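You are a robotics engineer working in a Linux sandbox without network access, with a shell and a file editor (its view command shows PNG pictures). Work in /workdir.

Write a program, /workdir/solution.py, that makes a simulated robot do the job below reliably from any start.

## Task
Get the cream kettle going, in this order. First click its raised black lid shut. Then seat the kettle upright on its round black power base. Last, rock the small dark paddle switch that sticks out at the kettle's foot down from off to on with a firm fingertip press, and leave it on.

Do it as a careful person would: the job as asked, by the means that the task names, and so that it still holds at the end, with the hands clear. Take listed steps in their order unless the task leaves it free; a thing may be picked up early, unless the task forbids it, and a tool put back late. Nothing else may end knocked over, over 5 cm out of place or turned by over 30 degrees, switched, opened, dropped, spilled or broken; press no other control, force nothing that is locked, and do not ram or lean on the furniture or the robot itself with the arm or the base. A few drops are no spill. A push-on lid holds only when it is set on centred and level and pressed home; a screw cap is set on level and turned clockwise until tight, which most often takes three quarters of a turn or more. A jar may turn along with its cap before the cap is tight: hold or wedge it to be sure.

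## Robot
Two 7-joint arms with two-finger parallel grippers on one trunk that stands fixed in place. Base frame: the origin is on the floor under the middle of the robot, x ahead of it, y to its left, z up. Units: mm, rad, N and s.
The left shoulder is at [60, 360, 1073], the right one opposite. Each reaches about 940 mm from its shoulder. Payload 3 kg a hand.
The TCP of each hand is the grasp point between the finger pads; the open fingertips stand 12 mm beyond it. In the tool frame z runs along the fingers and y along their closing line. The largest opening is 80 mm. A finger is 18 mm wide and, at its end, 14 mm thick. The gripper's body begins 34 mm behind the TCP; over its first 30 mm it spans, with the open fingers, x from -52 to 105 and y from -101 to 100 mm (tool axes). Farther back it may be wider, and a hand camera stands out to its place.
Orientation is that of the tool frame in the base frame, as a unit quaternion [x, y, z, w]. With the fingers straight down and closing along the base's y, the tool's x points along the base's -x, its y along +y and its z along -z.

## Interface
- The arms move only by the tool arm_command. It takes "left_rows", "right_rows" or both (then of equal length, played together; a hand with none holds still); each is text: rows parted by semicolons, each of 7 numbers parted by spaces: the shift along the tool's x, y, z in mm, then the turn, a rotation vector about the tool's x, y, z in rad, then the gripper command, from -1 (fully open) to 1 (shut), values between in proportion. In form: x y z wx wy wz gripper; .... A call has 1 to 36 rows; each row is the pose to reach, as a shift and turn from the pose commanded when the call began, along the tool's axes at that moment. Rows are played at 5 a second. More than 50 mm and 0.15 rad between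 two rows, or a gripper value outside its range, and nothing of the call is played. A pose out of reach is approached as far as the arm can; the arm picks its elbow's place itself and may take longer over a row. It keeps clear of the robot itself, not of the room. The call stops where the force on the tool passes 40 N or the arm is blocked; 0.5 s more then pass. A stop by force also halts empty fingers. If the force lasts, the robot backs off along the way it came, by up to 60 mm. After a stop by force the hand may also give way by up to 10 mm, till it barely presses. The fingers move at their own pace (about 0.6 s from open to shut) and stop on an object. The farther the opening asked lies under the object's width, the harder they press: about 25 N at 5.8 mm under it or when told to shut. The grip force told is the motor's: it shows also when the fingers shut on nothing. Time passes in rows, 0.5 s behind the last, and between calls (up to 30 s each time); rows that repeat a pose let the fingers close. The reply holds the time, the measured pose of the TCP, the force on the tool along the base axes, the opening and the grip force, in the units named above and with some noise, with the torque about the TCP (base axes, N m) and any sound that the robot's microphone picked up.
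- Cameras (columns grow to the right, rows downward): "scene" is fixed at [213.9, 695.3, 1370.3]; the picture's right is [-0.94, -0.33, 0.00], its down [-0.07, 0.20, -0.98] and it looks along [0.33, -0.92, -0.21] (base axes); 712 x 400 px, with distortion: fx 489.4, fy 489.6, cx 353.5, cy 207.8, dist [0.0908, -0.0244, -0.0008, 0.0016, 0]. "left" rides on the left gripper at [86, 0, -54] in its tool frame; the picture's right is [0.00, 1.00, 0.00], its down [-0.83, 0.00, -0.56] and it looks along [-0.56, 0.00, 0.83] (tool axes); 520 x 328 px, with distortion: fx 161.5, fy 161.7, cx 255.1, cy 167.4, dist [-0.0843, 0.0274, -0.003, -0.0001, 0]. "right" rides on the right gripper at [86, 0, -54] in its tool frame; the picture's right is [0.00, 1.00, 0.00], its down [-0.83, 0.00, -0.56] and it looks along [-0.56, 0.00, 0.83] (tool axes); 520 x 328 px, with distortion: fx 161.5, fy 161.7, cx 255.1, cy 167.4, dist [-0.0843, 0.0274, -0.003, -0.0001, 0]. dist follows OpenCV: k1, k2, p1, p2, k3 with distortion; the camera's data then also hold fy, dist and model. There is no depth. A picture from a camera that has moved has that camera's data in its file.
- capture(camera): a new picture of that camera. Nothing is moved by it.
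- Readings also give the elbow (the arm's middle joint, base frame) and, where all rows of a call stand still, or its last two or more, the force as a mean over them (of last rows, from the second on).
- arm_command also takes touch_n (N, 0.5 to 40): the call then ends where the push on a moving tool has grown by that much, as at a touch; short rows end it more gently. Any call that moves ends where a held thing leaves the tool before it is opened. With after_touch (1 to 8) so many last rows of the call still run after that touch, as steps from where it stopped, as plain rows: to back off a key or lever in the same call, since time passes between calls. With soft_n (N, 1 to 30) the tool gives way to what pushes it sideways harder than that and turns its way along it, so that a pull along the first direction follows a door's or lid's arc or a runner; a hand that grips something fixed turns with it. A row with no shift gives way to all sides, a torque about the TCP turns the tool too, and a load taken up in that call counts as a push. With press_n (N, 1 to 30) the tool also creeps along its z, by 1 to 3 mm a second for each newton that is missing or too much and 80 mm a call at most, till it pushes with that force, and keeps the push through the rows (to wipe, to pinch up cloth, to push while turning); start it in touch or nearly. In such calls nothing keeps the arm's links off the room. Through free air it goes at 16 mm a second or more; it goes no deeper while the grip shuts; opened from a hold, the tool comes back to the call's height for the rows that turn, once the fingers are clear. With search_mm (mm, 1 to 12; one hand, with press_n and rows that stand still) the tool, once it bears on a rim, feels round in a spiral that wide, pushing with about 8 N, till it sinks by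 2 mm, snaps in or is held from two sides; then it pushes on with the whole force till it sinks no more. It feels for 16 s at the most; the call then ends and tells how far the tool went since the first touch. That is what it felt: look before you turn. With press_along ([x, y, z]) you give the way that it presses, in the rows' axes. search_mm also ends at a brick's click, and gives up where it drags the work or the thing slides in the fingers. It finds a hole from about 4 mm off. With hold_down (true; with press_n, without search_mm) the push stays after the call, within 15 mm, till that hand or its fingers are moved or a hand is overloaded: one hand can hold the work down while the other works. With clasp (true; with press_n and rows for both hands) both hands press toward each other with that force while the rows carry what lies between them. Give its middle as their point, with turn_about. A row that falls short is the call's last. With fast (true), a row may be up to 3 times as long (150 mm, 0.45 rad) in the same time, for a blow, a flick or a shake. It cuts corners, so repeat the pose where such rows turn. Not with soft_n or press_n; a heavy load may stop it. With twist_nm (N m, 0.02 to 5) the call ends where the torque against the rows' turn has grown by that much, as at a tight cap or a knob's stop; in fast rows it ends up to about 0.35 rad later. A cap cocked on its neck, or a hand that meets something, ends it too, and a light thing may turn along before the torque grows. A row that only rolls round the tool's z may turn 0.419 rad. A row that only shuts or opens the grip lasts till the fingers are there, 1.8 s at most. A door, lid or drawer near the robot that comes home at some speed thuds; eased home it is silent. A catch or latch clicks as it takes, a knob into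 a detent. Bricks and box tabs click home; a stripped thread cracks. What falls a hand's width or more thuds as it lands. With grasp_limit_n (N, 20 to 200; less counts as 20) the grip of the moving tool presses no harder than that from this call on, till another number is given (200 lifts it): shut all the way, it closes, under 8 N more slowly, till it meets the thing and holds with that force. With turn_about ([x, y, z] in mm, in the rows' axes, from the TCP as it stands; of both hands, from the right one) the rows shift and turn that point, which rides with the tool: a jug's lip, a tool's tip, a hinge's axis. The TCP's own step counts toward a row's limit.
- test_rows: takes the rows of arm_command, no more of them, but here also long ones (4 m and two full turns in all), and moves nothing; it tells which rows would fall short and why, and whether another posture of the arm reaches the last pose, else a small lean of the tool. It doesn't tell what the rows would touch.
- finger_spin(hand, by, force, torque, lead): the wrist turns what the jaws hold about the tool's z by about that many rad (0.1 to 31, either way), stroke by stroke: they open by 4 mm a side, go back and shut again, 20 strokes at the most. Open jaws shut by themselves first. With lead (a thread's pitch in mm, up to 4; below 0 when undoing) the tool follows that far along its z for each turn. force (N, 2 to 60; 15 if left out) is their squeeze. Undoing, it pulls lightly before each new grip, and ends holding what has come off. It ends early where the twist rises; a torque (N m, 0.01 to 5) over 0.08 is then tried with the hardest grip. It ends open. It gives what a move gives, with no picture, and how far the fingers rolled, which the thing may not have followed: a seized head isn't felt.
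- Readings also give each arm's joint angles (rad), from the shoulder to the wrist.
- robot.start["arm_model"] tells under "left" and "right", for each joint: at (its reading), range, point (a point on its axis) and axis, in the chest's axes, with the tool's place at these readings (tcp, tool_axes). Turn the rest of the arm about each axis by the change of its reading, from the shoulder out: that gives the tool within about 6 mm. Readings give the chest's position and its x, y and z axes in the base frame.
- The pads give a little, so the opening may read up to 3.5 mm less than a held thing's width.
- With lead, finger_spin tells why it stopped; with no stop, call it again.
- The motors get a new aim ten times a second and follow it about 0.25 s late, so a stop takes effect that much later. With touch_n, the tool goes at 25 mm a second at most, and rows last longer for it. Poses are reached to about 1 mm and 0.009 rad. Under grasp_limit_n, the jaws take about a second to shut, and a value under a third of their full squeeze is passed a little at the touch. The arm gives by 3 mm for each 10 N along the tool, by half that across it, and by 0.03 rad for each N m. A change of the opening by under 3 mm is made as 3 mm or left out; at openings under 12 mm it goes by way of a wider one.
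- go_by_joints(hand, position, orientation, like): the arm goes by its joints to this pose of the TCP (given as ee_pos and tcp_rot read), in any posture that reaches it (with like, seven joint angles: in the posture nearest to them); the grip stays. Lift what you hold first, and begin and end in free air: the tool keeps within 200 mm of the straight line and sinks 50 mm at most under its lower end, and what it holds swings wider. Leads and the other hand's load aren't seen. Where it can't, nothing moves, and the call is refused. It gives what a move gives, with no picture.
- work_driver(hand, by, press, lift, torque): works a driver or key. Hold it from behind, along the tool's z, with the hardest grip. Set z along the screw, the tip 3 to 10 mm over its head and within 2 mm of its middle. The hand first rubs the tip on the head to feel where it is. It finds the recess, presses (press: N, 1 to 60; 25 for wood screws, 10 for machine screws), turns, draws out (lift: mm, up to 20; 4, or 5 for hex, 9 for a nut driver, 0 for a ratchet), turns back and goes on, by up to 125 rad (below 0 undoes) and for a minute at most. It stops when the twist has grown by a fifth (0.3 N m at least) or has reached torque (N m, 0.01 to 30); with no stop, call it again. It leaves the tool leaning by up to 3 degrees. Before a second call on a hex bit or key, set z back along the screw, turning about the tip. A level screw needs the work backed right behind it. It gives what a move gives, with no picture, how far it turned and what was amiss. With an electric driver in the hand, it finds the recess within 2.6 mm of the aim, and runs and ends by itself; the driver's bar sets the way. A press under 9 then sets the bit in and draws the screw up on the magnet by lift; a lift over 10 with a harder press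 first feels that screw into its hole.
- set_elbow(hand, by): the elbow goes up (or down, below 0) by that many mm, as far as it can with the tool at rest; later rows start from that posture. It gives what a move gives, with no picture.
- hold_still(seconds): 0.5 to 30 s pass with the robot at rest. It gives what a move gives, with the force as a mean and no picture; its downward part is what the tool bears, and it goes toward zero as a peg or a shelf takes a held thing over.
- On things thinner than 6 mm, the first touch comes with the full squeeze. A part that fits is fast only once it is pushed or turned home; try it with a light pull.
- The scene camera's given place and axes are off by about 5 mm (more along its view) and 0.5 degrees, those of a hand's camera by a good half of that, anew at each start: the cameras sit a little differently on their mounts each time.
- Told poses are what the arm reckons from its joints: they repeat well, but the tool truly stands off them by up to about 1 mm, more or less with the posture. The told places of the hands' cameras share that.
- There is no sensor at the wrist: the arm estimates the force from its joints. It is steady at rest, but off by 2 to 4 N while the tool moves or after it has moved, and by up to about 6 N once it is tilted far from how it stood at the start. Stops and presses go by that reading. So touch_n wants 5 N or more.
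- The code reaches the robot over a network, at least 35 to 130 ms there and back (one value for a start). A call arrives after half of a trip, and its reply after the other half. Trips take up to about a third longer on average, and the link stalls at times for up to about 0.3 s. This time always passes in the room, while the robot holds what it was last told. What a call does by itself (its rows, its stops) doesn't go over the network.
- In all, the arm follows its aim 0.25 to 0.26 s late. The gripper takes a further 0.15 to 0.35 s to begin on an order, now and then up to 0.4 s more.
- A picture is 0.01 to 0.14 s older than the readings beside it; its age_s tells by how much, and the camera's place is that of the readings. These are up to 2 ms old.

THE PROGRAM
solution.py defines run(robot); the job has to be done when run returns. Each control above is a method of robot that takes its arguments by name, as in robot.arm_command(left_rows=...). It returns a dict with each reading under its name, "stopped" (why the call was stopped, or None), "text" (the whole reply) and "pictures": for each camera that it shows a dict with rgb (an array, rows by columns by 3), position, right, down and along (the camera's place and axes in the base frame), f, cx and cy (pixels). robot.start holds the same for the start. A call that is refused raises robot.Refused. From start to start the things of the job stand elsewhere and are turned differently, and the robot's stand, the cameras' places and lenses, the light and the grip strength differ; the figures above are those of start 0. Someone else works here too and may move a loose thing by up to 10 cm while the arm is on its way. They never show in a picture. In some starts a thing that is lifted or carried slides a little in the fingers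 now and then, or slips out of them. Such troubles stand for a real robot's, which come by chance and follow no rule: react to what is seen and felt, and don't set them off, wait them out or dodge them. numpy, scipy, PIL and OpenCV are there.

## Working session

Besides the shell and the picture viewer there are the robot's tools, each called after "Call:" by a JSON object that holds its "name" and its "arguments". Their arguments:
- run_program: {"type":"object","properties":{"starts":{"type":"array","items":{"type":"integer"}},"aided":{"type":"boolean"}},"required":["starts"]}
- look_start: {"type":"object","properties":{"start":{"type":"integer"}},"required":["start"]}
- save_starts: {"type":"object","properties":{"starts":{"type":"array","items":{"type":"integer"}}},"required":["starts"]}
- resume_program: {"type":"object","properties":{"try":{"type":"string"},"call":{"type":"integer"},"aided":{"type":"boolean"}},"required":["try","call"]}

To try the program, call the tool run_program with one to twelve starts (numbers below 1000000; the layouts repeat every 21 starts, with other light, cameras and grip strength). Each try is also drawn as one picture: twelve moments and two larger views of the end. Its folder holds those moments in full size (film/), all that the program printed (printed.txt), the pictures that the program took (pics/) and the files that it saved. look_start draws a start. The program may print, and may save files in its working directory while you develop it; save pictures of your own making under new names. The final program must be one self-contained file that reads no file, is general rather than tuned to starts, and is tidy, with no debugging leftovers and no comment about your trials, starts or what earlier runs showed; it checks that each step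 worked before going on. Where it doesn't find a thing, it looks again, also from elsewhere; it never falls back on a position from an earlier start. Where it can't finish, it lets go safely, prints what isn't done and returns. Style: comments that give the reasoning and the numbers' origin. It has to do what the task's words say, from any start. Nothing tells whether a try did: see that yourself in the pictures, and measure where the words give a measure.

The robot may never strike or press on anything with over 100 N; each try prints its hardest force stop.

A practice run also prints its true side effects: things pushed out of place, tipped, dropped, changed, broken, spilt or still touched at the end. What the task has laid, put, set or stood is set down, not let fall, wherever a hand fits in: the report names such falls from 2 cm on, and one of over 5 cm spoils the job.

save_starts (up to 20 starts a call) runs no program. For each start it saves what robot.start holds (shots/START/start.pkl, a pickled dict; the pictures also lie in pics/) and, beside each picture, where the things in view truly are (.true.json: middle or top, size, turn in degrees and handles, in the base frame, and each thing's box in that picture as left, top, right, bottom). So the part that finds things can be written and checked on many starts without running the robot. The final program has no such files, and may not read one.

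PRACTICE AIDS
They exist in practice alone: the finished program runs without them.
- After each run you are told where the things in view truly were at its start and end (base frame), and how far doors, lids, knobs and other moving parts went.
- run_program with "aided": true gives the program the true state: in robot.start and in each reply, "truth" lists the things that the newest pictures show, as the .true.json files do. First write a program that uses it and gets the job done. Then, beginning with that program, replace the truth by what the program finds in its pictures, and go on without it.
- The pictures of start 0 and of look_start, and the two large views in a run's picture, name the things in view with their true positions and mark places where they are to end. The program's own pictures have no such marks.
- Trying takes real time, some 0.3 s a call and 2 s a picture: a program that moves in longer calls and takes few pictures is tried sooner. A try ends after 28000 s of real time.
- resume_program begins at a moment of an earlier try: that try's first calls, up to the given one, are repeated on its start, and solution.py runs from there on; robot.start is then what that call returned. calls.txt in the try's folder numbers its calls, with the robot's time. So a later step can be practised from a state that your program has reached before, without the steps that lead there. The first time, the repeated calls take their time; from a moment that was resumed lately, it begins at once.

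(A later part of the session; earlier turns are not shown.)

View /workdir/m_scene0.png

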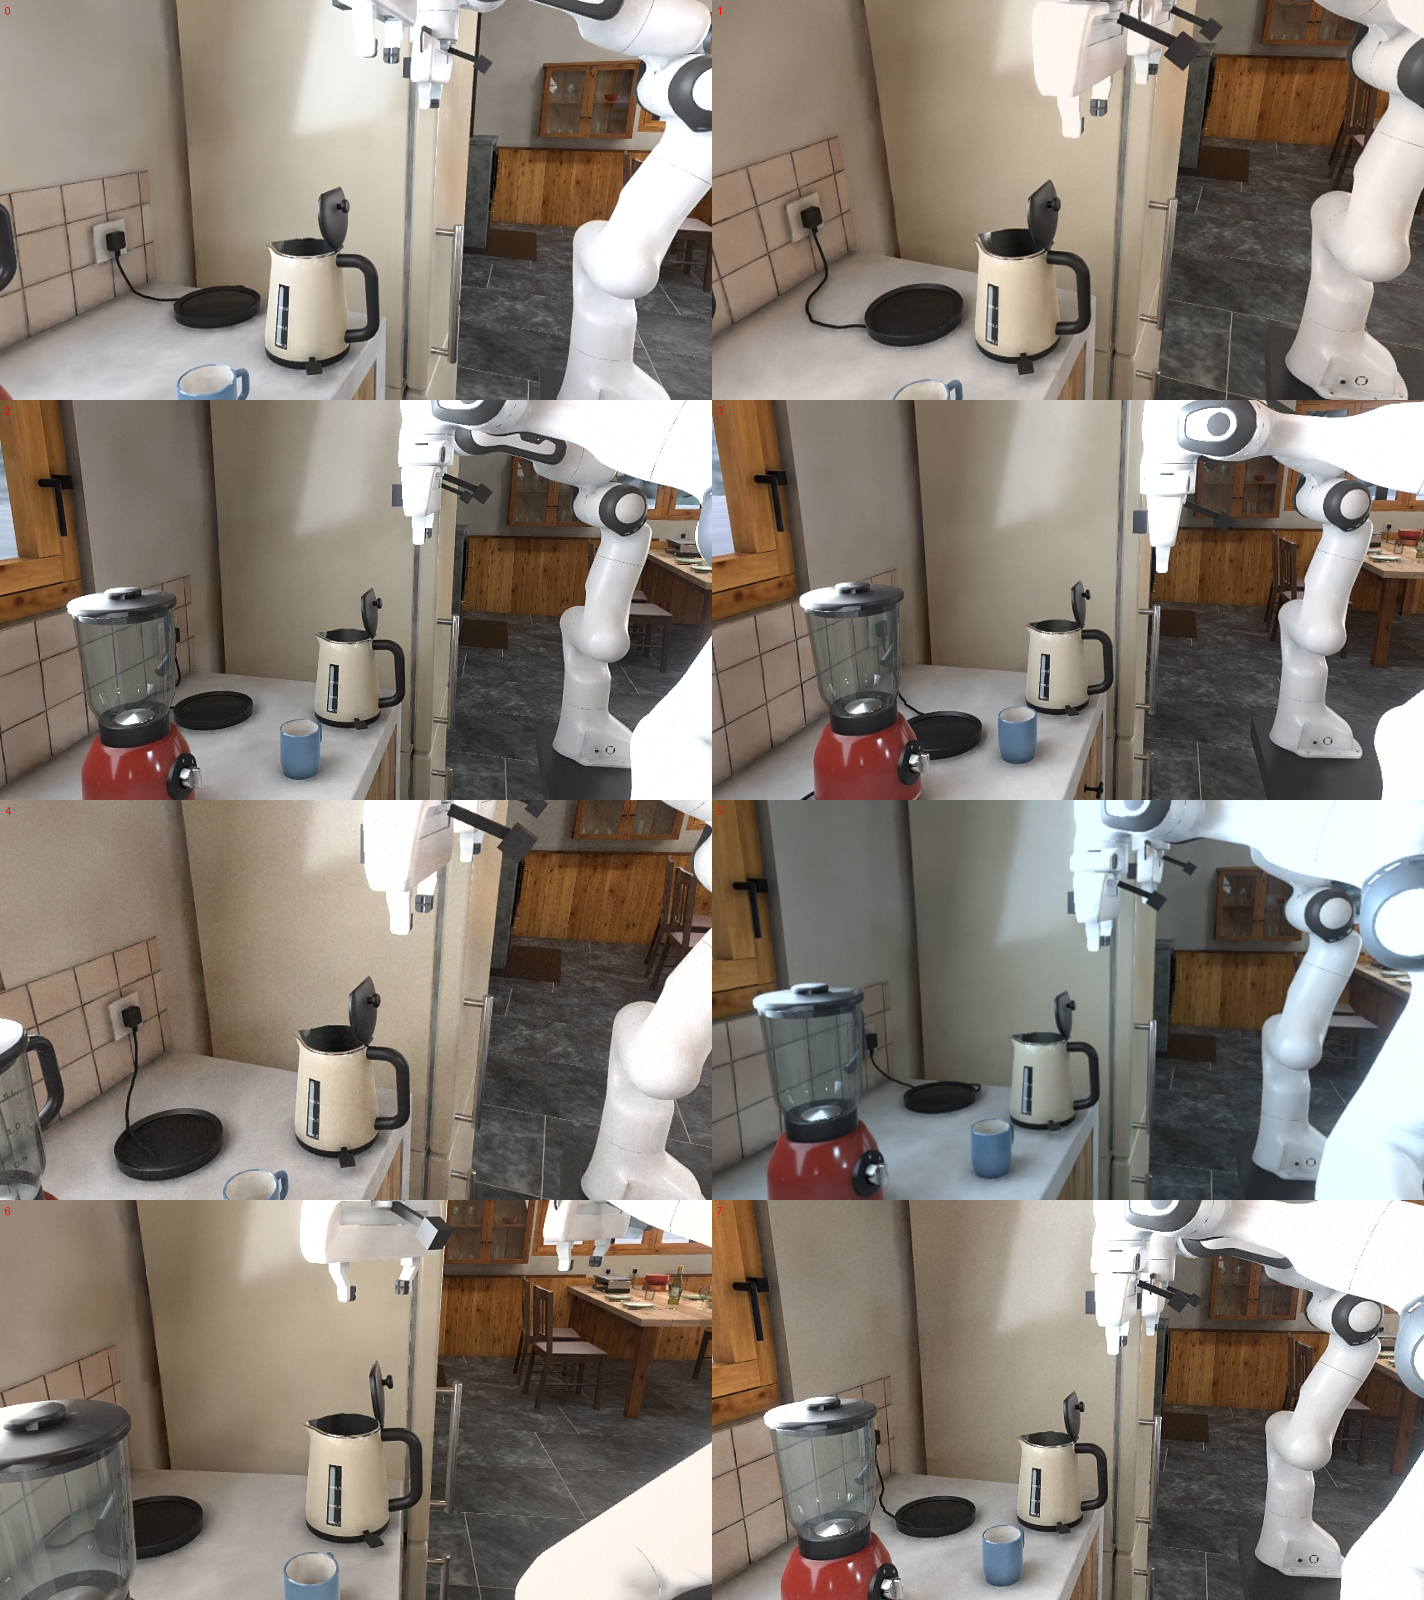

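View /workdir/m_scene1.png

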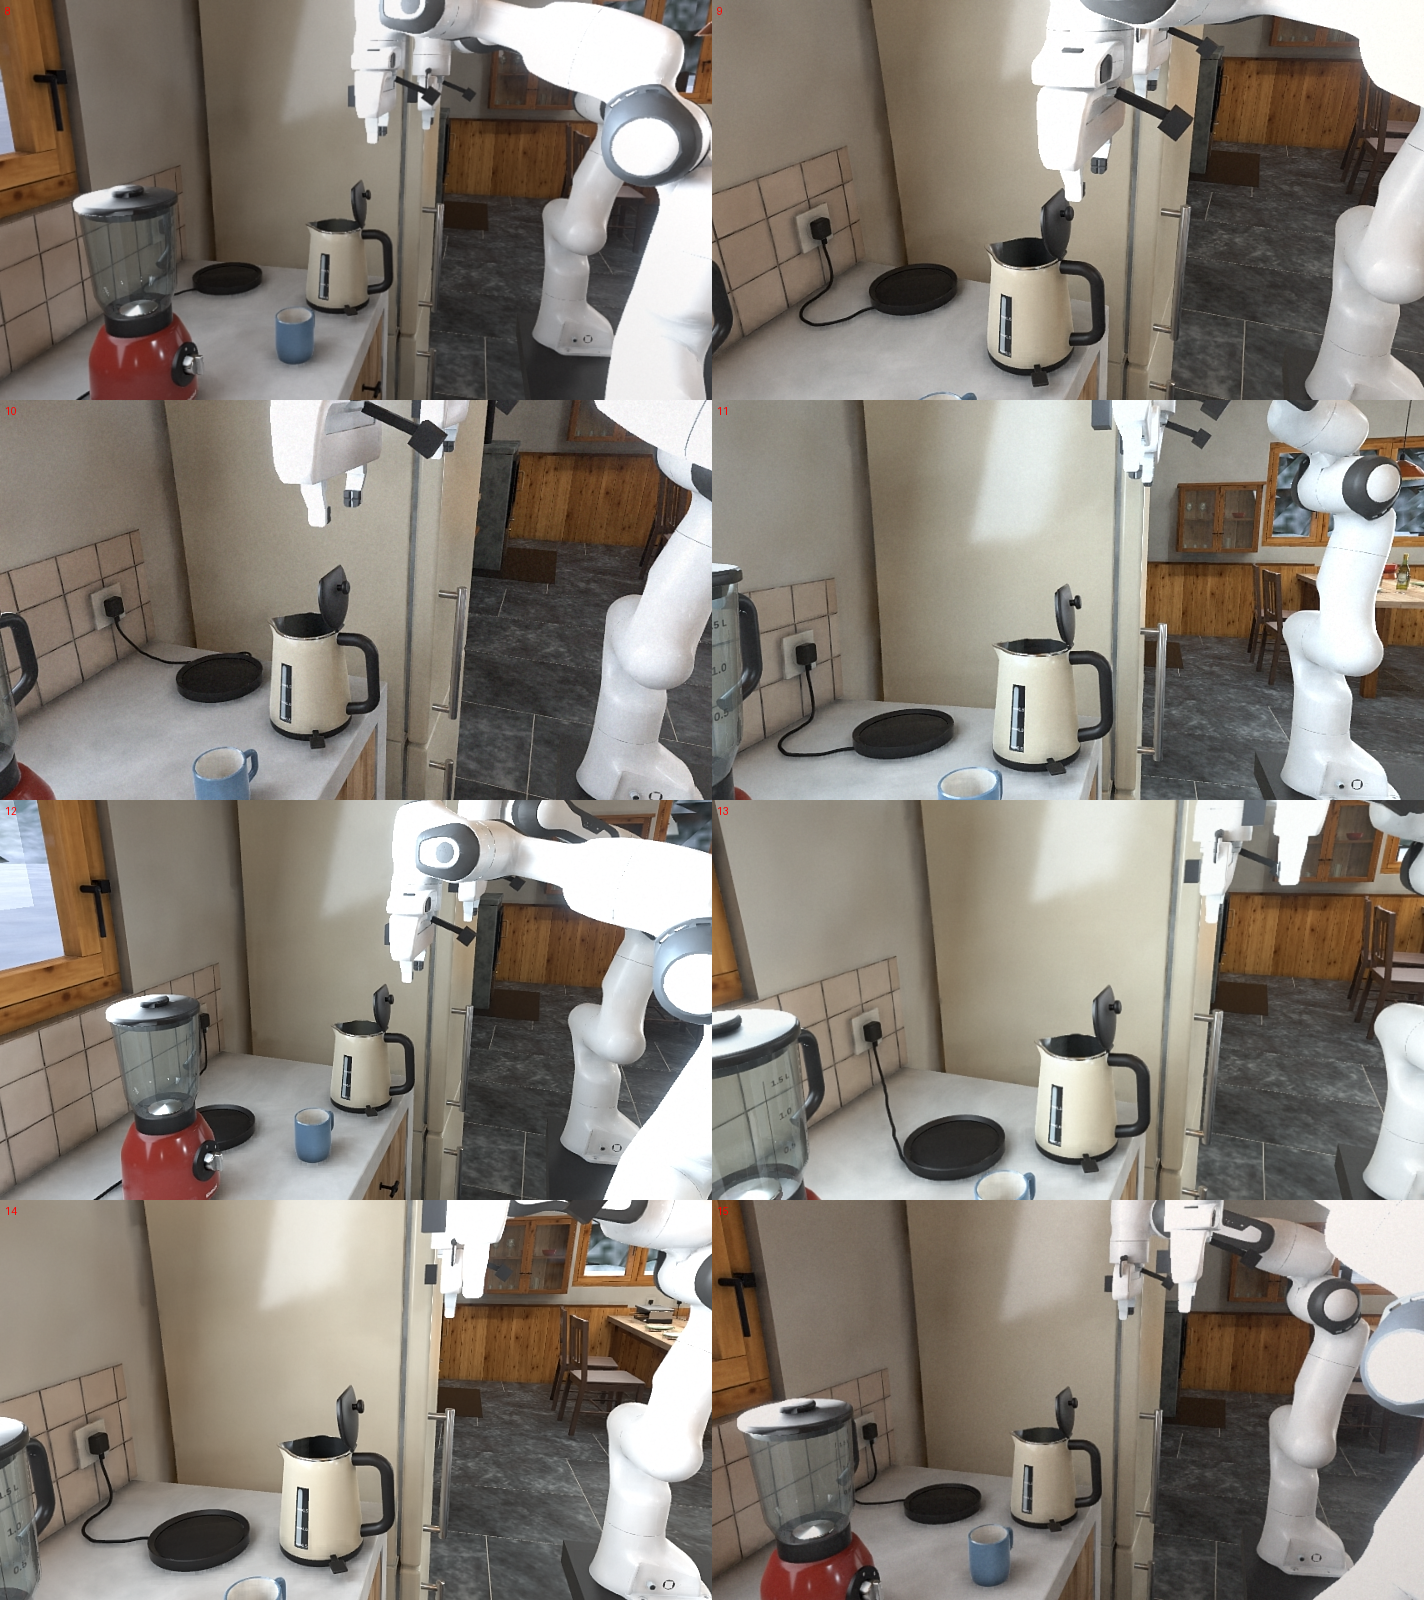

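View /workdir/m_scene2.png

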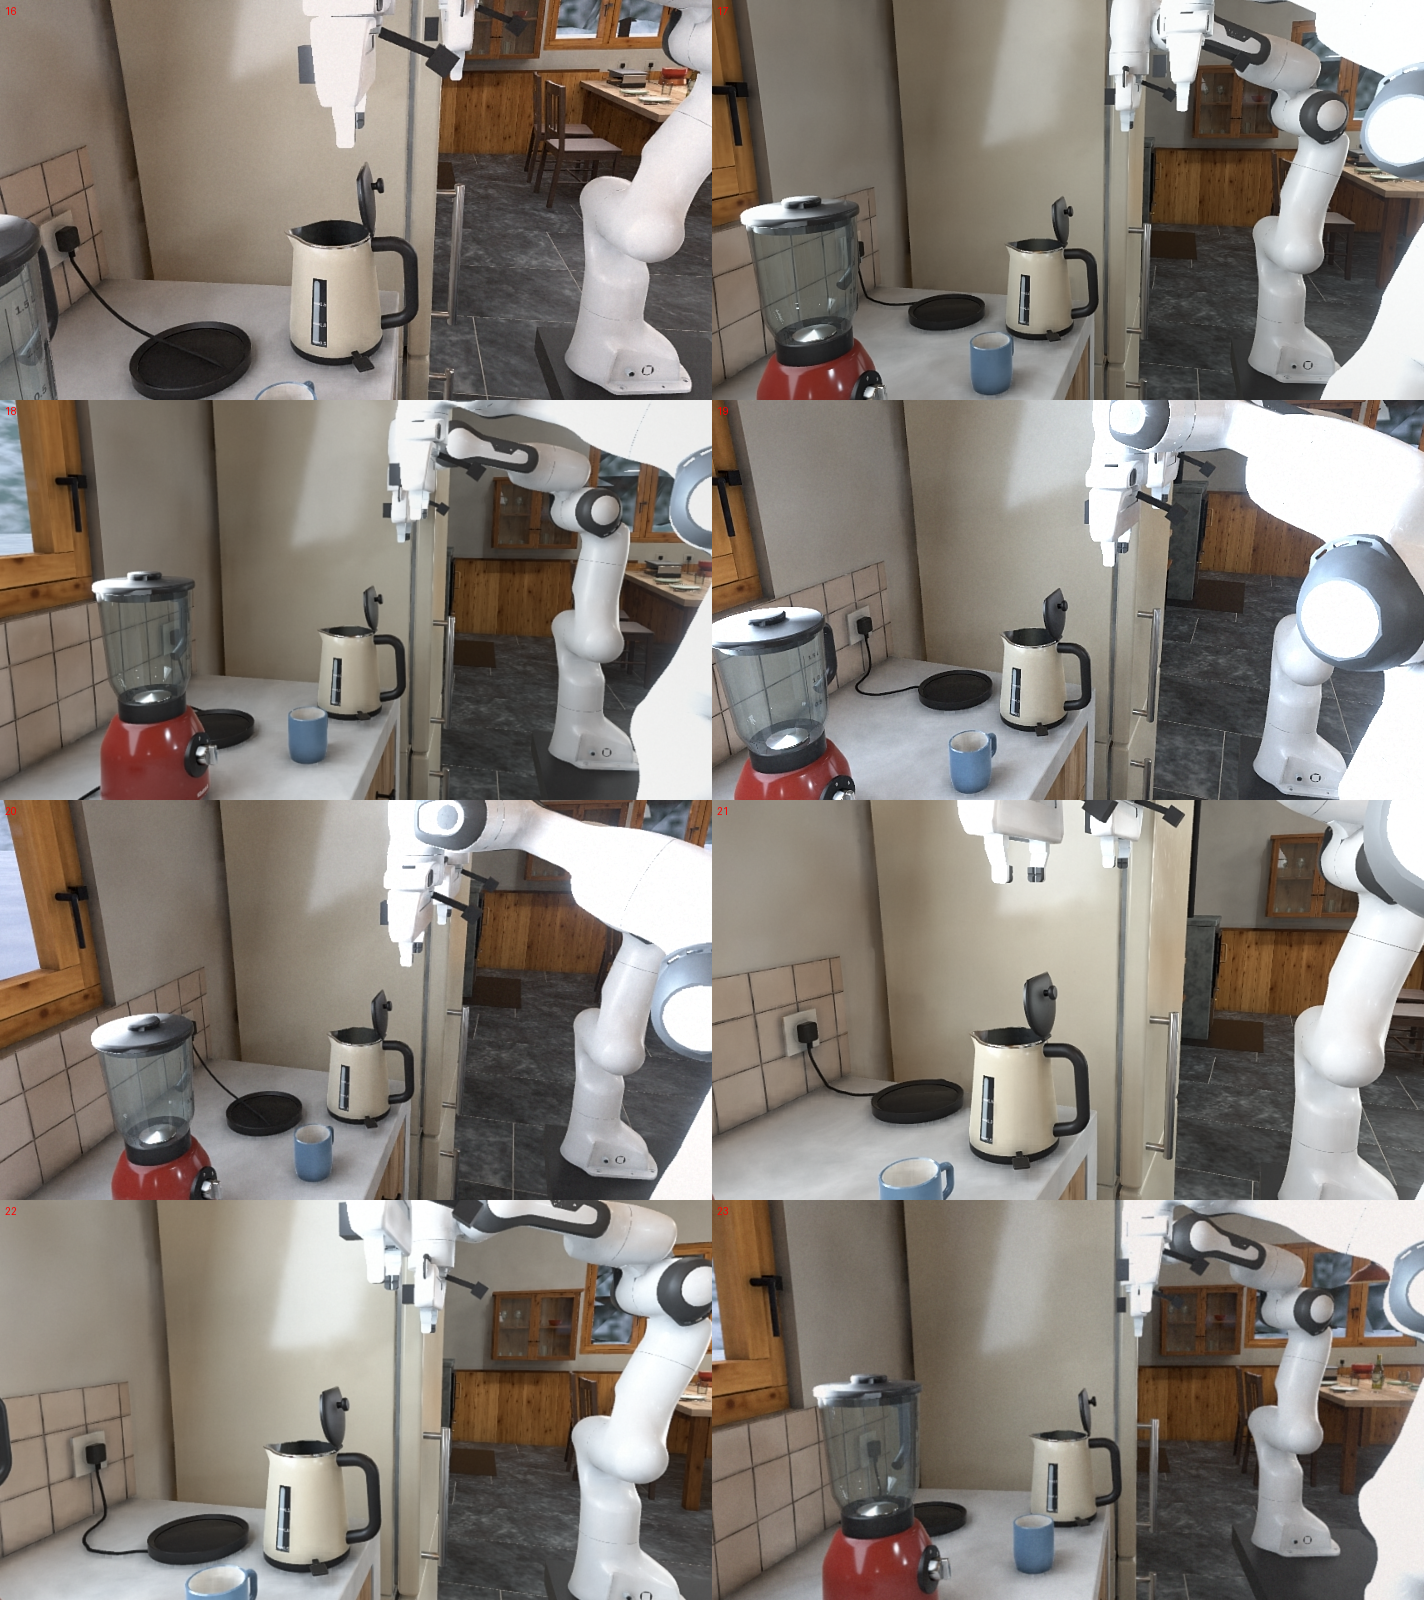

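```bash
cd /workdir; python3 - <<'E'
from PIL import Image, ImageDraw
import pickle
im=Image.new('RGB',(520*3,328*4))
for i,s in enumerate([1,3,6,9,12,27]):
    st=pickle.load(open(f'/workdir/shots/{s}/start.pkl','rb'))
    for j,c in enumerate(['left','right']):
        p=Image.fromarray(st['pictures'][c]['rgb']); ImageDraw.Draw(p).text((5,5),f'{s} {c}',fill=(255,0,0))
        im.paste(p,((i%3)*520,((i//3)*2+j)*328))
im.save('m_hand.png')
im=Image.new('RGB',(1600,900))
for i,(s,b) in enumerate([(11,(260,170,420,385)),(16,(275,150,435,375))]):
    st=pickle.load(open(f'/workdir/shots/{s}/start.pkl','rb'))
    p=Image.fromarray(st['pictures']['scene']['rgb']).crop(b); p=p.resize((p.width*4,p.height*4),Image.LANCZOS)
    im.paste(p,(i*700,0))
im.save('m_zoom.png')
E
cat shots/36/pics/000_left.true.json; echo; cat shots/6/pics/000_left.true.json
```

```text
{"time_s": 0.0, "things": [{"name": "kettle lid", "centre": [577.0, -71.0, 1176.0], "handles": [[556.0, -70.0, 1196.0]], "moves": "turns", "axis": [0.0, -1.0, 0.0], "pivot": [568.0, -70.0, 1119.0], "now": 81.8, "shut_open": [0.0, 82.0], "box": [5, 129, 115, 173]}, {"name": "kettle", "centre": [599.0, -70.0, 1018.0], "size": [219.0, 156.0, 196.0], "yaw": -180.0, "tilt": 0, "foot_top_z": [920.0, 1116.0], "handles": [[505.0, -70.0, 1033.0]], "box": [87, 79, 187, 189]}, {"name": "kettle base", "top": [874.0, -38.0, 937.0], "size": [20.0, 20.0], "yaw": 91.0}, {"name": "kettle switch", "centre": [575.0, 27.0, 942.0], "handles": [[572.0, 31.0, 946.0]], "moves": "turns", "axis": [-0.87, -0.5, 0.0], "pivot": [594.0, -7.0, 942.0], "now": 0.0, "shut_open": [0.0, 14.0], "box": [174, 103, 191, 118]}, {"name": "blender lid", "centre": [850.0, 400.0, 1282.0], "size": [148.0, 144.0, 39.0], "yaw": -90.0, "tilt": 0, "foot_top_z": [1263.0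, 1302.0], "handles": [[850.0, 400.0, 1296.0]], "box": [307, 270, 357, 289]}, {"name": "blender jug", "centre": [850.0, 375.0, 1173.0], "size": [190.0, 136.0, 205.0], "yaw": -90.0, "tilt": 0, "foot_top_z": [1070.0, 1275.0], "handles": [[850.0, 292.0, 1197.0]], "box": [279, 201, 358, 290]}, {"name": "tea mug", "centre": [646.0, 183.0, 964.0], "size": [113.0, 74.0, 88.0], "yaw": -105.0, "tilt": 0, "foot_top_z": [920.0, 1008.0], "handles": [[633.0, 136.0, 965.0]], "box": [221, 122, 261, 157]}, {"name": "blender speed dial", "centre": [757.0, 400.0, 1005.0], "handles": [[758.0, 400.0, 1005.0]], "moves": "turns", "axis": [1.0, 0.0, -0.06], "pivot": [769.0, 400.0, 1004.0], "now": 0.0, "shut_open": [0.0, 120.0], "box": [306, 170, 319, 182]}, {"name": "blender drive", "centre": [850.0, 400.0, 1066.0], "moves": "turns", "axis": [0.0, 0.0, 1.0], "pivot": [850.0, 400.0, 1071.0], "now": -0.0, "shut_open": [0.0, 180.0]}]}
{"time_s": 0.0, "things": [{"name": "kettle lid", "centre": [493.0, 323.0, 1176.0], "handles": [[478.0, 308.0, 1196.0]], "moves": "turns", "axis": [0.71, -0.71, 0.0], "pivot": [487.0, 317.0, 1119.0], "now": 81.8, "shut_open": [0.0, 82.0], "box": [175, 165, 209, 210]}, {"name": "kettle", "centre": [508.0, 338.0, 1018.0], "size": [219.0, 156.0, 196.0], "yaw": -135.0, "tilt": 0, "foot_top_z": [920.0, 1116.0], "handles": [[442.0, 272.0, 1033.0]], "box": [176, 128, 249, 200]}, {"name": "kettle base", "top": [732.0, 654.0, 937.0], "size": [20.0, 20.0], "yaw": 143.0}, {"name": "kettle switch", "centre": [423.0, 390.0, 942.0], "handles": [[418.0, 391.0, 946.0]], "moves": "turns", "axis": [-0.26, -0.97, 0.0], "pivot": [461.0, 379.0, 942.0], "now": 0.0, "shut_open": [0.0, 14.0], "box": [228, 115, 238, 131]}, {"name": "blender lid", "centre": [354.0, 849.0, 1282.0], "size": [148.0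, 144.0, 39.0], "yaw": -45.0, "tilt": 0, "foot_top_z": [1263.0, 1302.0], "handles": [[354.0, 849.0, 1296.0]], "box": [503, 61, 795, 218]}, {"name": "tea mug", "centre": [362.0, 551.0, 964.0], "size": [113.0, 74.0, 88.0], "yaw": -60.0, "tilt": 0, "foot_top_z": [920.0, 1008.0], "handles": [[387.0, 508.0, 965.0]], "box": [270, 82, 312, 116]}, {"name": "blender jug", "centre": [371.0, 831.0, 1173.0], "size": [190.0, 136.0, 205.0], "yaw": -45.0, "tilt": 0, "foot_top_z": [1070.0, 1275.0], "handles": [[430.0, 772.0, 1197.0]], "box": [398, 36, 804, 197]}]}
```

View /workdir/m_hand.png

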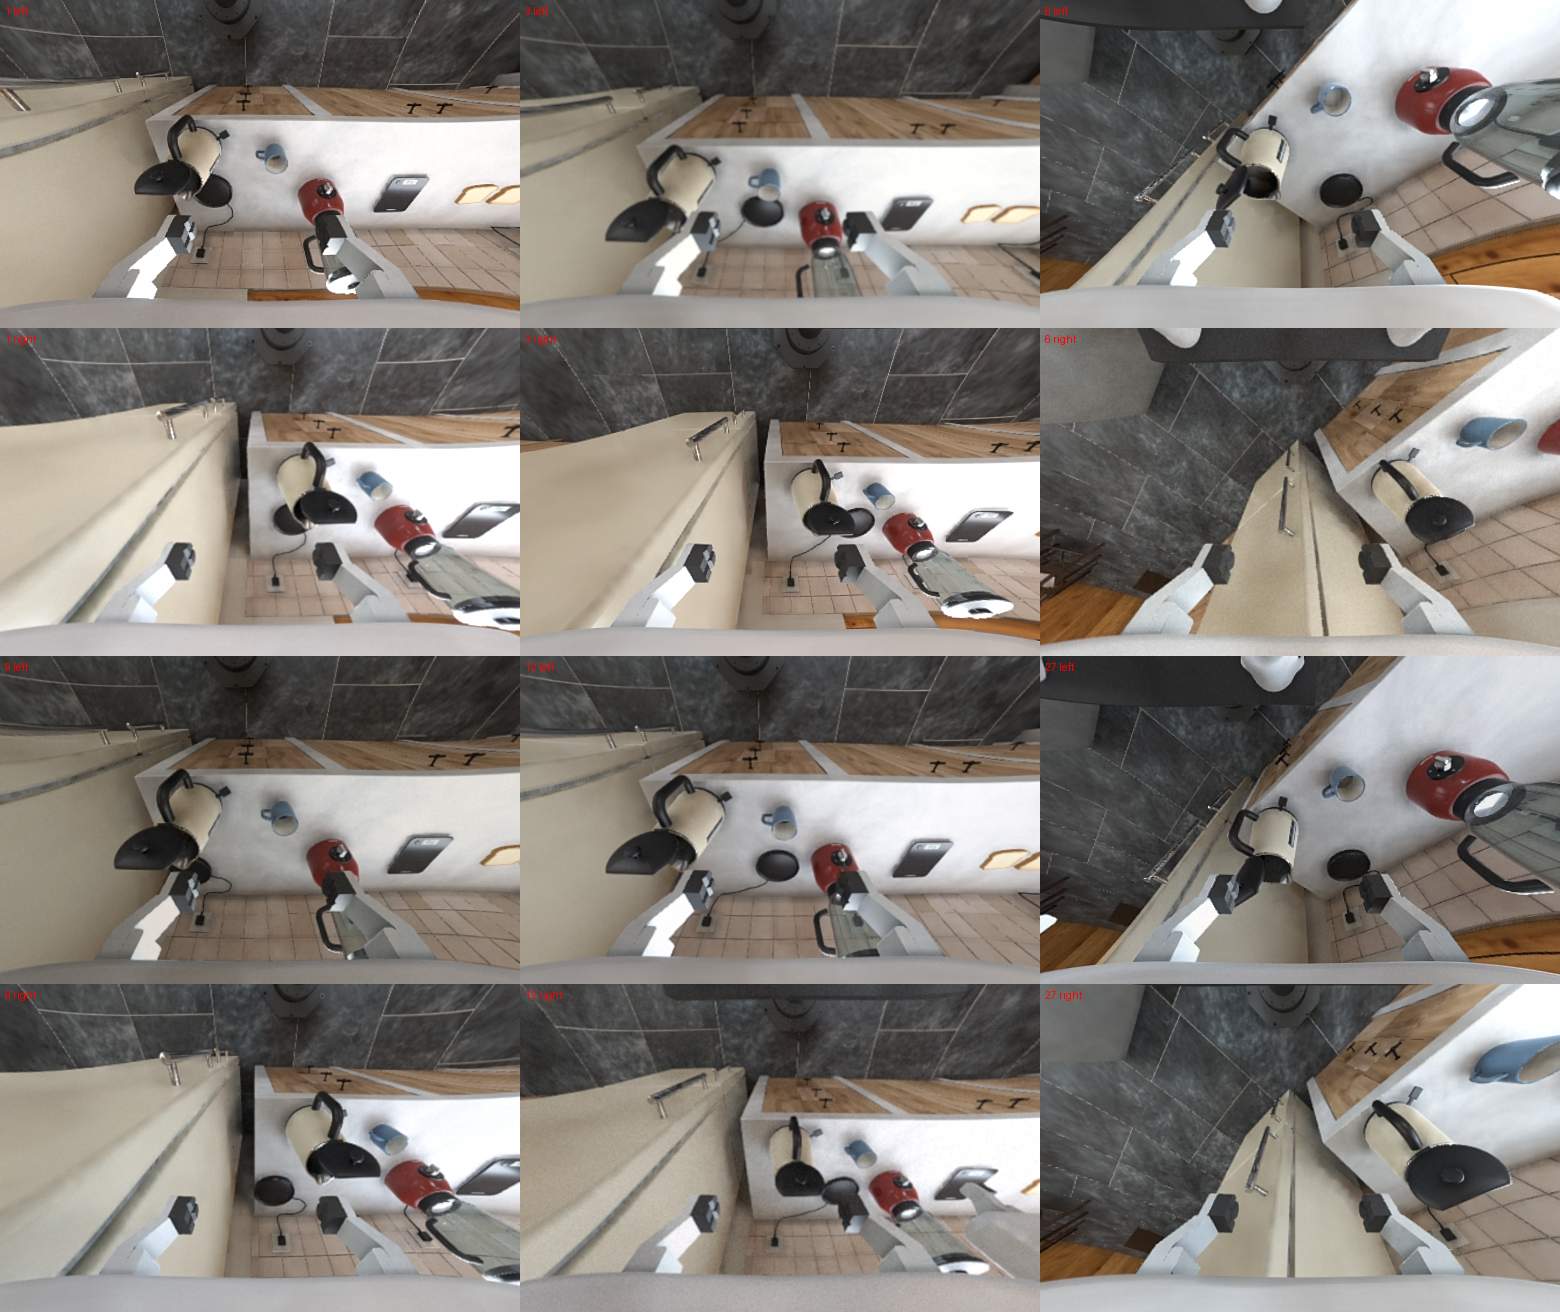

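View /workdir/m_zoom.png

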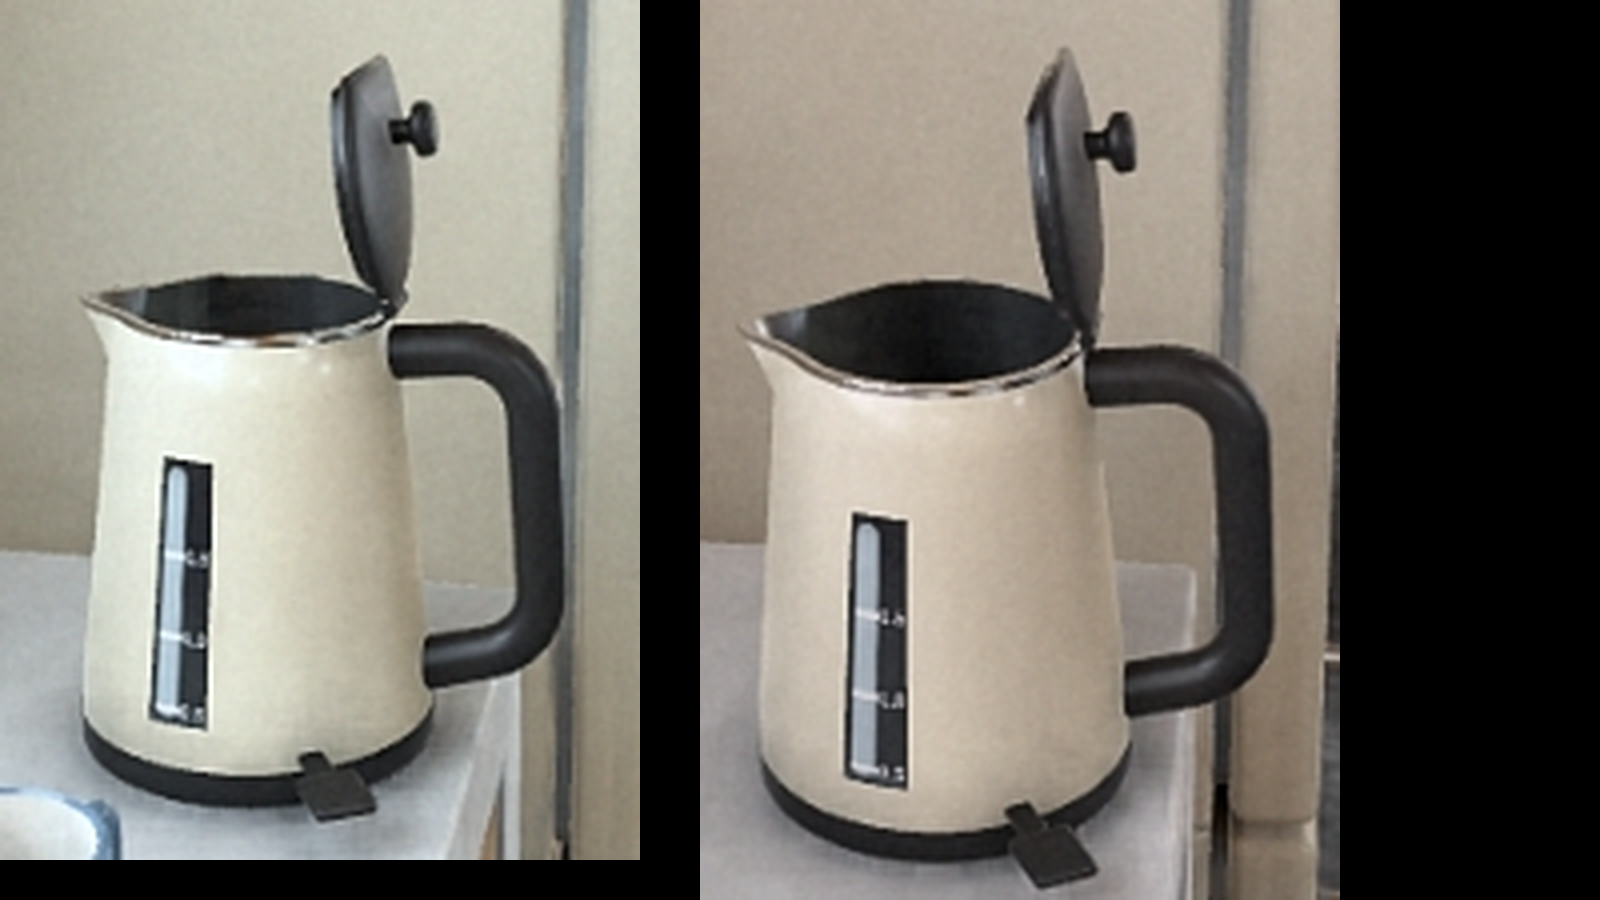

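```bash
mkdir -p /workdir/dev; cd /workdir; cat > dev/lib0.py <<'E'
import numpy as np, pickle, json
from scipy.spatial.transform import Rotation as Rot
np.set_printoptions(precision=2, suppress=True, linewidth=160)
UP=np.array([0,0,1.])
def unit(v): v=np.asarray(v,float); return v/np.linalg.norm(v)
def hdir(a): return np.array([np.cos(a),np.sin(a),0.])
def tool_R(heading,pitch,cam_up=False,roll=0.):
    "fingers point along heading, pitch below the horizon"
    z=np.cos(pitch)*hdir(heading)-np.sin(pitch)*UP
    y=hdir(heading+np.pi/2)
    if cam_up: y=-y
    R=np.column_stack([np.cross(y,z),y,z])
    return R@Rot.from_rotvec([0,0,roll]).as_matrix()
class Bot:
    def __init__(s,robot):
        s.r=robot; s.last=robot.start; s.grip={'left':-1.,'right':-1.}; s.log=[]
    def pose(s,h):
        return np.array(s.last[h+'_ee_pos'],float),Rot.from_quat(s.last[h+'_tcp_rot']).as_matrix()
    def rows(s,h,way,step=40,turn=0.12,grip=None,hold=0):
        p0,R0=s.pose(h); p,R=p0,R0; out=[]
        g=s.grip[h] if grip is None else grip
        for q,Q in way:
            q=np.asarray(q,float); Q=R if Q is None else Q
            w=Rot.from_matrix(R.T@Q).as_rotvec()
            n=max(1,int(np.ceil(max(np.linalg.norm(q-p)/step,np.linalg.norm(w)/turn))))
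            for i in range(1,n+1):
                out.append((p+(q-p)*i/n,R@Rot.from_rotvec(w*i/n).as_matrix()))
            p,R=q,Q
        out+= [out[-1]]*hold
        return out,g
    def text(s,h,poses,g):
        p0,R0=s.pose(h)
        return ';'.join(' '.join('%.4f'%v for v in [*(R0.T@(p-p0)),*Rot.from_matrix(R0.T@R).as_rotvec(),g]) for p,R in poses)
    def move(s,h,way,step=40,turn=0.12,grip=None,hold=0,tag='',**kw):
        poses,g=s.rows(h,way,step,turn,grip,hold); s.grip[h]=g
        for i in range(0,len(poses),36):
            s.last=s.r.arm_command(**{h+'_rows':s.text(h,poses[i:i+36],g)},**kw)
            if s.last['stopped']: break
        s.show(h,tag,poses[-1])
        return s.last
    def show(s,h,tag='',tgt=None):
        L=s.last; p,R=s.pose(h)
        e='' if tgt is None else 'err %s %.3f'%(p-tgt[0],np.linalg.norm(Rot.from_matrix(R.T@tgt[1]).as_rotvec()))
        print(f"[{tag}] t={L['time']} p={p} {e} F={L[h+'_force']} T={L[h+'_torque']} gap={L[h+'_finger_gap']} gf={L[h+'_gripper_force']} q={L[h+'_joint angles']} elb={L[h+'_elbow']} stop={L['stopped']}")
        ex=[l for l in L['text'].split('\n') if not l.startswith(('time','left_','right_','chest'))]
        if ex: print('    ',ex)
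    def snap(s,cam,tag=''):
        r=s.r.capture(camera=cam)
        s.log.append((tag,cam,r)); pickle.dump(s.log,open('log.pkl','wb'))
        if 'truth' in r:
            for t in r['truth']:
                if t['name'].startswith('kettle'): print('      ',tag,{k:v for k,v in t.items() if k in('name','centre','top','yaw','tilt','now','foot_top_z','pivot')})
        return r
def truth(r):
    T=r['truth']; T=T['things'] if isinstance(T,dict) else T
    return {t['name']:t for t in T}
E
cat > dev/e1.py <<'E'
def run(robot):
    import os; print(os.getcwd(), os.listdir('.'))
    b=Bot(robot); T=truth(robot.start); print(T.keys())
    k=T['kettle']; yaw=np.radians(k['yaw']); fw=-hdir(yaw); hd=yaw+np.pi
    hd=np.arctan2(fw[1],fw[0])
    c=np.array(k['centre'])+31.5*fw; c[2]=920
    B=np.array(T['kettle base']['top'])
    h='left'
    b.move(h,[(c-fw*120+UP*380,tool_R(hd,np.pi/2))],tag='above')
    print(b.last.keys(), b.last['pictures'].keys()); print(b.last['text'])
    r=b.snap('left','above'); print(r.keys()); print(r['text'])
    b.move(h,[(c-fw*130+UP*290,tool_R(hd,np.radians(70)))],grip=1,tag='behind')
    b.snap('left','behind')
    hinge=c-62*fw+UP*199
    R=tool_R(hd,np.radians(70))
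    way=[]
    for a in [100,85,70,55,40,30]:
        a=np.radians(a); way.append((hinge+ (np.cos(a)*fw+np.sin(a)*UP)*45+(-np.sin(a)*fw+np.cos(a)*UP)*26,R))
    b.move(h,way[:3],step=10,tag='push1'); b.snap('scene','push1')
    b.move(h,way[3:],step=10,tag='push2'); b.snap('scene','push2')
    p,_=b.pose(h)
    b.move(h,[(p+UP*60,R)],step=20,tag='up'); b.snap('scene','up');b.snap('left','up')
E
cat dev/lib0.py dev/e1.py > solution.py
```

```text
(no output)
```

Call:
{"name": "run_program", "arguments": {"starts": [11], "aided": true}}

```text
start 11: the program ran to its end; ended at 11 s after 11 calls; force stops 0; side effects: none; picture: runs/003_start11/film.png
truly, at the start (base frame, mm): kettle lid middle [577.0, -21.0, 1176.0], turned to 81.8 degrees (shut 0.0, open 82.0); kettle middle [599.0, -20.0, 1018.0], turned -180.0 degrees; kettle base top [891.0, -31.0, 937.0], turned 138.0 degrees; kettle switch middle [575.0, 77.0, 942.0], turned to 0.0 degrees (shut 0.0, open 14.0)
truly, at the end (base frame, mm): kettle lid middle [627.0, -21.0, 1119.0], turned to -0.0 degrees (shut 0.0, open 82.0); kettle middle [599.0, -20.0, 1018.0], turned -180.0 degrees; kettle base top [891.0, -31.0, 937.0], turned 138.0 degrees; kettle switch middle [575.0, 77.0, 942.0], turned to 0.0 degrees (shut 0.0, open 14.0); tea mug middle [646.0, 233.0, 964.0], turned -105.0 degrees; kettle base middle [891.0, -31.0, 931.0], turned -22.0 degrees
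truly, parts that move: kettle lid turns from 0 (shut) to 82 (open) degrees: 81.8 at the start, -0 to 81.8 on the way, -0 at the end; kettle switch turns from 0 (shut) to 14 (open) degrees: 0 at the start, 0 to 0 on the way, 0 at the end
1.0, 937.0], 'yaw': 138.0}
       push1 {'name': 'kettle switch', 'centre': [575.0, 77.0, 942.0], 'pivot': [594.0, 43.0, 942.0], 'now': 0.0}
       push1 {'name': 'kettle base', 'centre': [891.0, -31.0, 931.0], 'yaw': -22.0, 'tilt': 0, 'foot_top_z': [920.0, 943.0]}
[push2] t=9.2 p=[ 594.7  -19.8 1163.9] err [ 0.23  0.2  -0.12] 0.003 F=[-1.1, -1.5, 0.1] T=[0.08, -0.13, 0.01] gap=0.0 gf=18.4 q=[0.469, 0.136, 0.209, 1.745, -0.291, 1.0, 0.798] elb=[162.1, 288.8, 1375.0] stop=None
     ["left joints allow a turn about the tool's z of: [4.363, -1.222]", 'heard: click']
       push2 {'name': 'kettle lid', 'centre': [627.0, -21.0, 1119.0], 'pivot': [568.0, -20.0, 1119.0], 'now': -0.0}
       push2 {'name': 'kettle', 'centre': [599.0, -20.0, 1018.0], 'yaw': -180.0, 'tilt': 0, 'foot_top_z': [920.0, 1116.0]}
       push2 {'name': 'kettle base', 'top': [891.0, -31.0, 937.0], 'yaw': 138.0}
       push2 {'name': 'kettle switch', 'centre': [575.0, 77.0, 942.0], 'pivot': [594.0, 43.0, 942.0], 'now': 0.0}
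       push2 {'name': 'kettle base', 'centre': [891.0, -31.0, 931.0], 'yaw': -22.0, 'tilt': 0, 'foot_top_z': [920.0, 943.0]}
[up] t=10.4 p=[ 595.1  -20.5 1223.9] err [ 0.4 -0.7  0. ] 0.001 F=[0.8, -1.5, 0.1] T=[0.04, 0.18, 0.12] gap=0.0 gf=18.7 q=[0.473, 0.134, 0.216, 1.595, -0.271, 1.152, 0.761] elb=[161.0, 287.9, 1375.0] stop=None
     ["left joints allow a turn about the tool's z of: [4.363, -1.222]"]
       up {'name': 'kettle lid', 'centre': [627.0, -21.0, 1119.0], 'pivot': [568.0, -20.0, 1119.0], 'now': -0.0}
       up {'name': 'kettle', 'centre': [599.0, -20.0, 1018.0], 'yaw': -180.0, 'tilt': 0, 'foot_top_z': [920.0, 1116.0]}
       up {'name': 'kettle base', 'top': [891.0, -31.0, 937.0], 'yaw': 138.0}
       up {'name': 'kettle switch', 'centre': [575.0, 77.0, 942.0], 'pivot': [594.0, 43.0, 942.0], 'now': 0.0}
       up {'name': 'kettle base', 'centre': [891.0, -31.0, 931.0], 'yaw': -22.0, 'tilt': 0, 'foot_top_z': [920.0, 943.0]}
       up {'name': 'kettle lid', 'centre': [627.0, -21.0, 1119.0], 'pivot': [568.0, -20.0, 1119.0], 'now': -0.0}
       up {'name': 'kettle', 'centre': [599.0, -20.0, 1018.0], 'yaw': -180.0, 'tilt': 0, 'foot_top_z': [920.0, 1116.0]}
       up {'name': 'kettle base', 'top': [891.0, -31.0, 937.0], 'yaw': 138.0}
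       up {'name': 'kettle switch', 'centre': [575.0, 77.0, 942.0], 'pivot': [594.0, 43.0, 942.0], 'now': 0.0}
       up {'name': 'kettle base', 'centre': [891.0, -31.0, 931.0], 'yaw': -22.0, 'tilt': 0, 'foot_top_z': [920.0, 943.0]}
```

```bash
cd /workdir; ls -R runs/003_start11; grep -v "{'name'" runs/003_start11/printed.txt; cat runs/003_start11/calls.txt
```

```text
runs/003_start11:
calls.txt
film
film.png
log.pkl
pics
printed.txt
solution.py

runs/003_start11/film:
00_0s.png
01_0s.png
02_7s.png
03_7s.png
04_8s.png
05_8s.png
06_9s.png
07_9s.png
08_11s.png
09_11s.png
10_11s.png
11_11s.png

runs/003_start11/pics:
000_left.json
000_left.png
000_right.json
000_right.png
000_scene.json
000_scene.png
002_left.json
002_left.png
004_left.json
004_left.png
007_scene.json
007_scene.png
009_scene.json
009_scene.png
011_scene.json
011_scene.png
012_left.json
012_left.png
/workdir/runs/003_start11 ['.link', 'solution.py', 'printed.txt', 'pics']
dict_keys(['kettle lid', 'kettle', 'kettle base', 'kettle switch'])
[above] t=2.6 p=[ 510.1  -19.7 1299.9] err [-0.4  0.3 -0.1] 0.003 F=[-1.2, -0.2, 1.4] T=[-0.03, -0.05, -0.03] gap=80.0 gf=0.0 q=[0.506, 0.166, 0.227, 1.267, -0.038, 1.714, 0.726] elb=[166.2, 280.0, 1371.0] stop=None
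     ["left joints allow a turn about the tool's z of: [4.363, -1.396]"]
dict_keys(['stopped', 'text', 'time', 'left_ee_pos', 'left_tcp_rot', 'left_force', 'left_torque', 'left_finger_gap', 'left_gripper_force', 'left_joint angles', 'left_elbow', 'right_ee_pos', 'right_tcp_rot', 'right_force', 'right_torque', 'right_finger_gap', 'right_gripper_force', 'right_joint angles', 'right_elbow', "left joints allow a turn about the tool's z of", 'chest position', 'chest axes', 'truth', 'pictures']) dict_keys([])
time: 2.6
left_ee_pos: [510.1, -19.7, 1299.9]
left_tcp_rot: [-0.001, 1.0, 0.001, 0.0]
left_force: [-1.2, -0.2, 1.4]
left_torque: [-0.03, -0.05, -0.03]
left_finger_gap: 80.0
left_gripper_force: 0.0
left_joint angles: [0.506, 0.166, 0.227, 1.267, -0.038, 1.714, 0.726]
left_elbow: [166.2, 280.0, 1371.0]
right_ee_pos: [451.7, -177.2, 1410.0]
right_tcp_rot: [0.0, 1.0, 0.0, 0.0]
right_force: [0.5, 1.7, -1.2]
right_torque: [-0.12, 0.04, 0.08]
right_finger_gap: 80.0
right_gripper_force: 0.1
right_joint angles: [0.215, -0.206, 0.178, 1.396, 0.04, 1.948, 0.403]
right_elbow: [72.0, -342.9, 1399.1]
left joints allow a turn about the tool's z of: [4.363, -1.396]
chest position: [-0.2, 0.0, 1073.1]
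chest axes: [[1.0, 0.0, 0.0], [0.0, 1.0, 0.0], [0.0, 0.0, 1.0]]
dict_keys(['stopped', 'text', 'taken', 'truth', 'pictures'])
taken
[behind] t=4.6 p=[ 500.9  -20.8 1209.4] err [ 0.4 -0.8 -0.6] 0.005 F=[-0.5, -1.7, 0.3] T=[0.05, 0.0, 0.08] gap=0.0 gf=17.6 q=[0.518, -0.096, 0.248, 1.902, -0.239, 1.089, 0.852] elb=[93.0, 318.1, 1395.1] stop=None
     ["left joints allow a turn about the tool's z of: [4.538, -1.222]"]
[push1] t=7.5 p=[ 558.8  -20.1 1171.2] err [-0.66 -0.1   1.02] 0.004 F=[-0.1, -1.3, 0.8] T=[0.05, 0.05, 0.05] gap=0.0 gf=18.3 q=[0.485, 0.045, 0.223, 1.84, -0.281, 1.0, 0.827] elb=[135.0, 300.1, 1385.0] stop=None
     ["left joints allow a turn about the tool's z of: [4.363, -1.222]"]
[push2] t=9.2 p=[ 594.7  -19.8 1163.9] err [ 0.23  0.2  -0.12] 0.003 F=[-1.1, -1.5, 0.1] T=[0.08, -0.13, 0.01] gap=0.0 gf=18.4 q=[0.469, 0.136, 0.209, 1.745, -0.291, 1.0, 0.798] elb=[162.1, 288.8, 1375.0] stop=None
     ["left joints allow a turn about the tool's z of: [4.363, -1.222]", 'heard: click']
[up] t=10.4 p=[ 595.1  -20.5 1223.9] err [ 0.4 -0.7  0. ] 0.001 F=[0.8, -1.5, 0.1] T=[0.04, 0.18, 0.12] gap=0.0 gf=18.7 q=[0.473, 0.134, 0.216, 1.595, -0.271, 1.152, 0.761] elb=[161.0, 287.9, 1375.0] stop=None
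     ["left joints allow a turn about the tool's z of: [4.363, -1.222]"]
1 2.6 s arm_command
2 2.6 s capture
3 4.6 s arm_command
4 4.7 s capture
5 7.5 s arm_command
6 7.5 s capture
7 9.2 s arm_command
8 9.2 s capture
9 10.4 s arm_command
10 10.5 s capture
11 10.6 s capture
```

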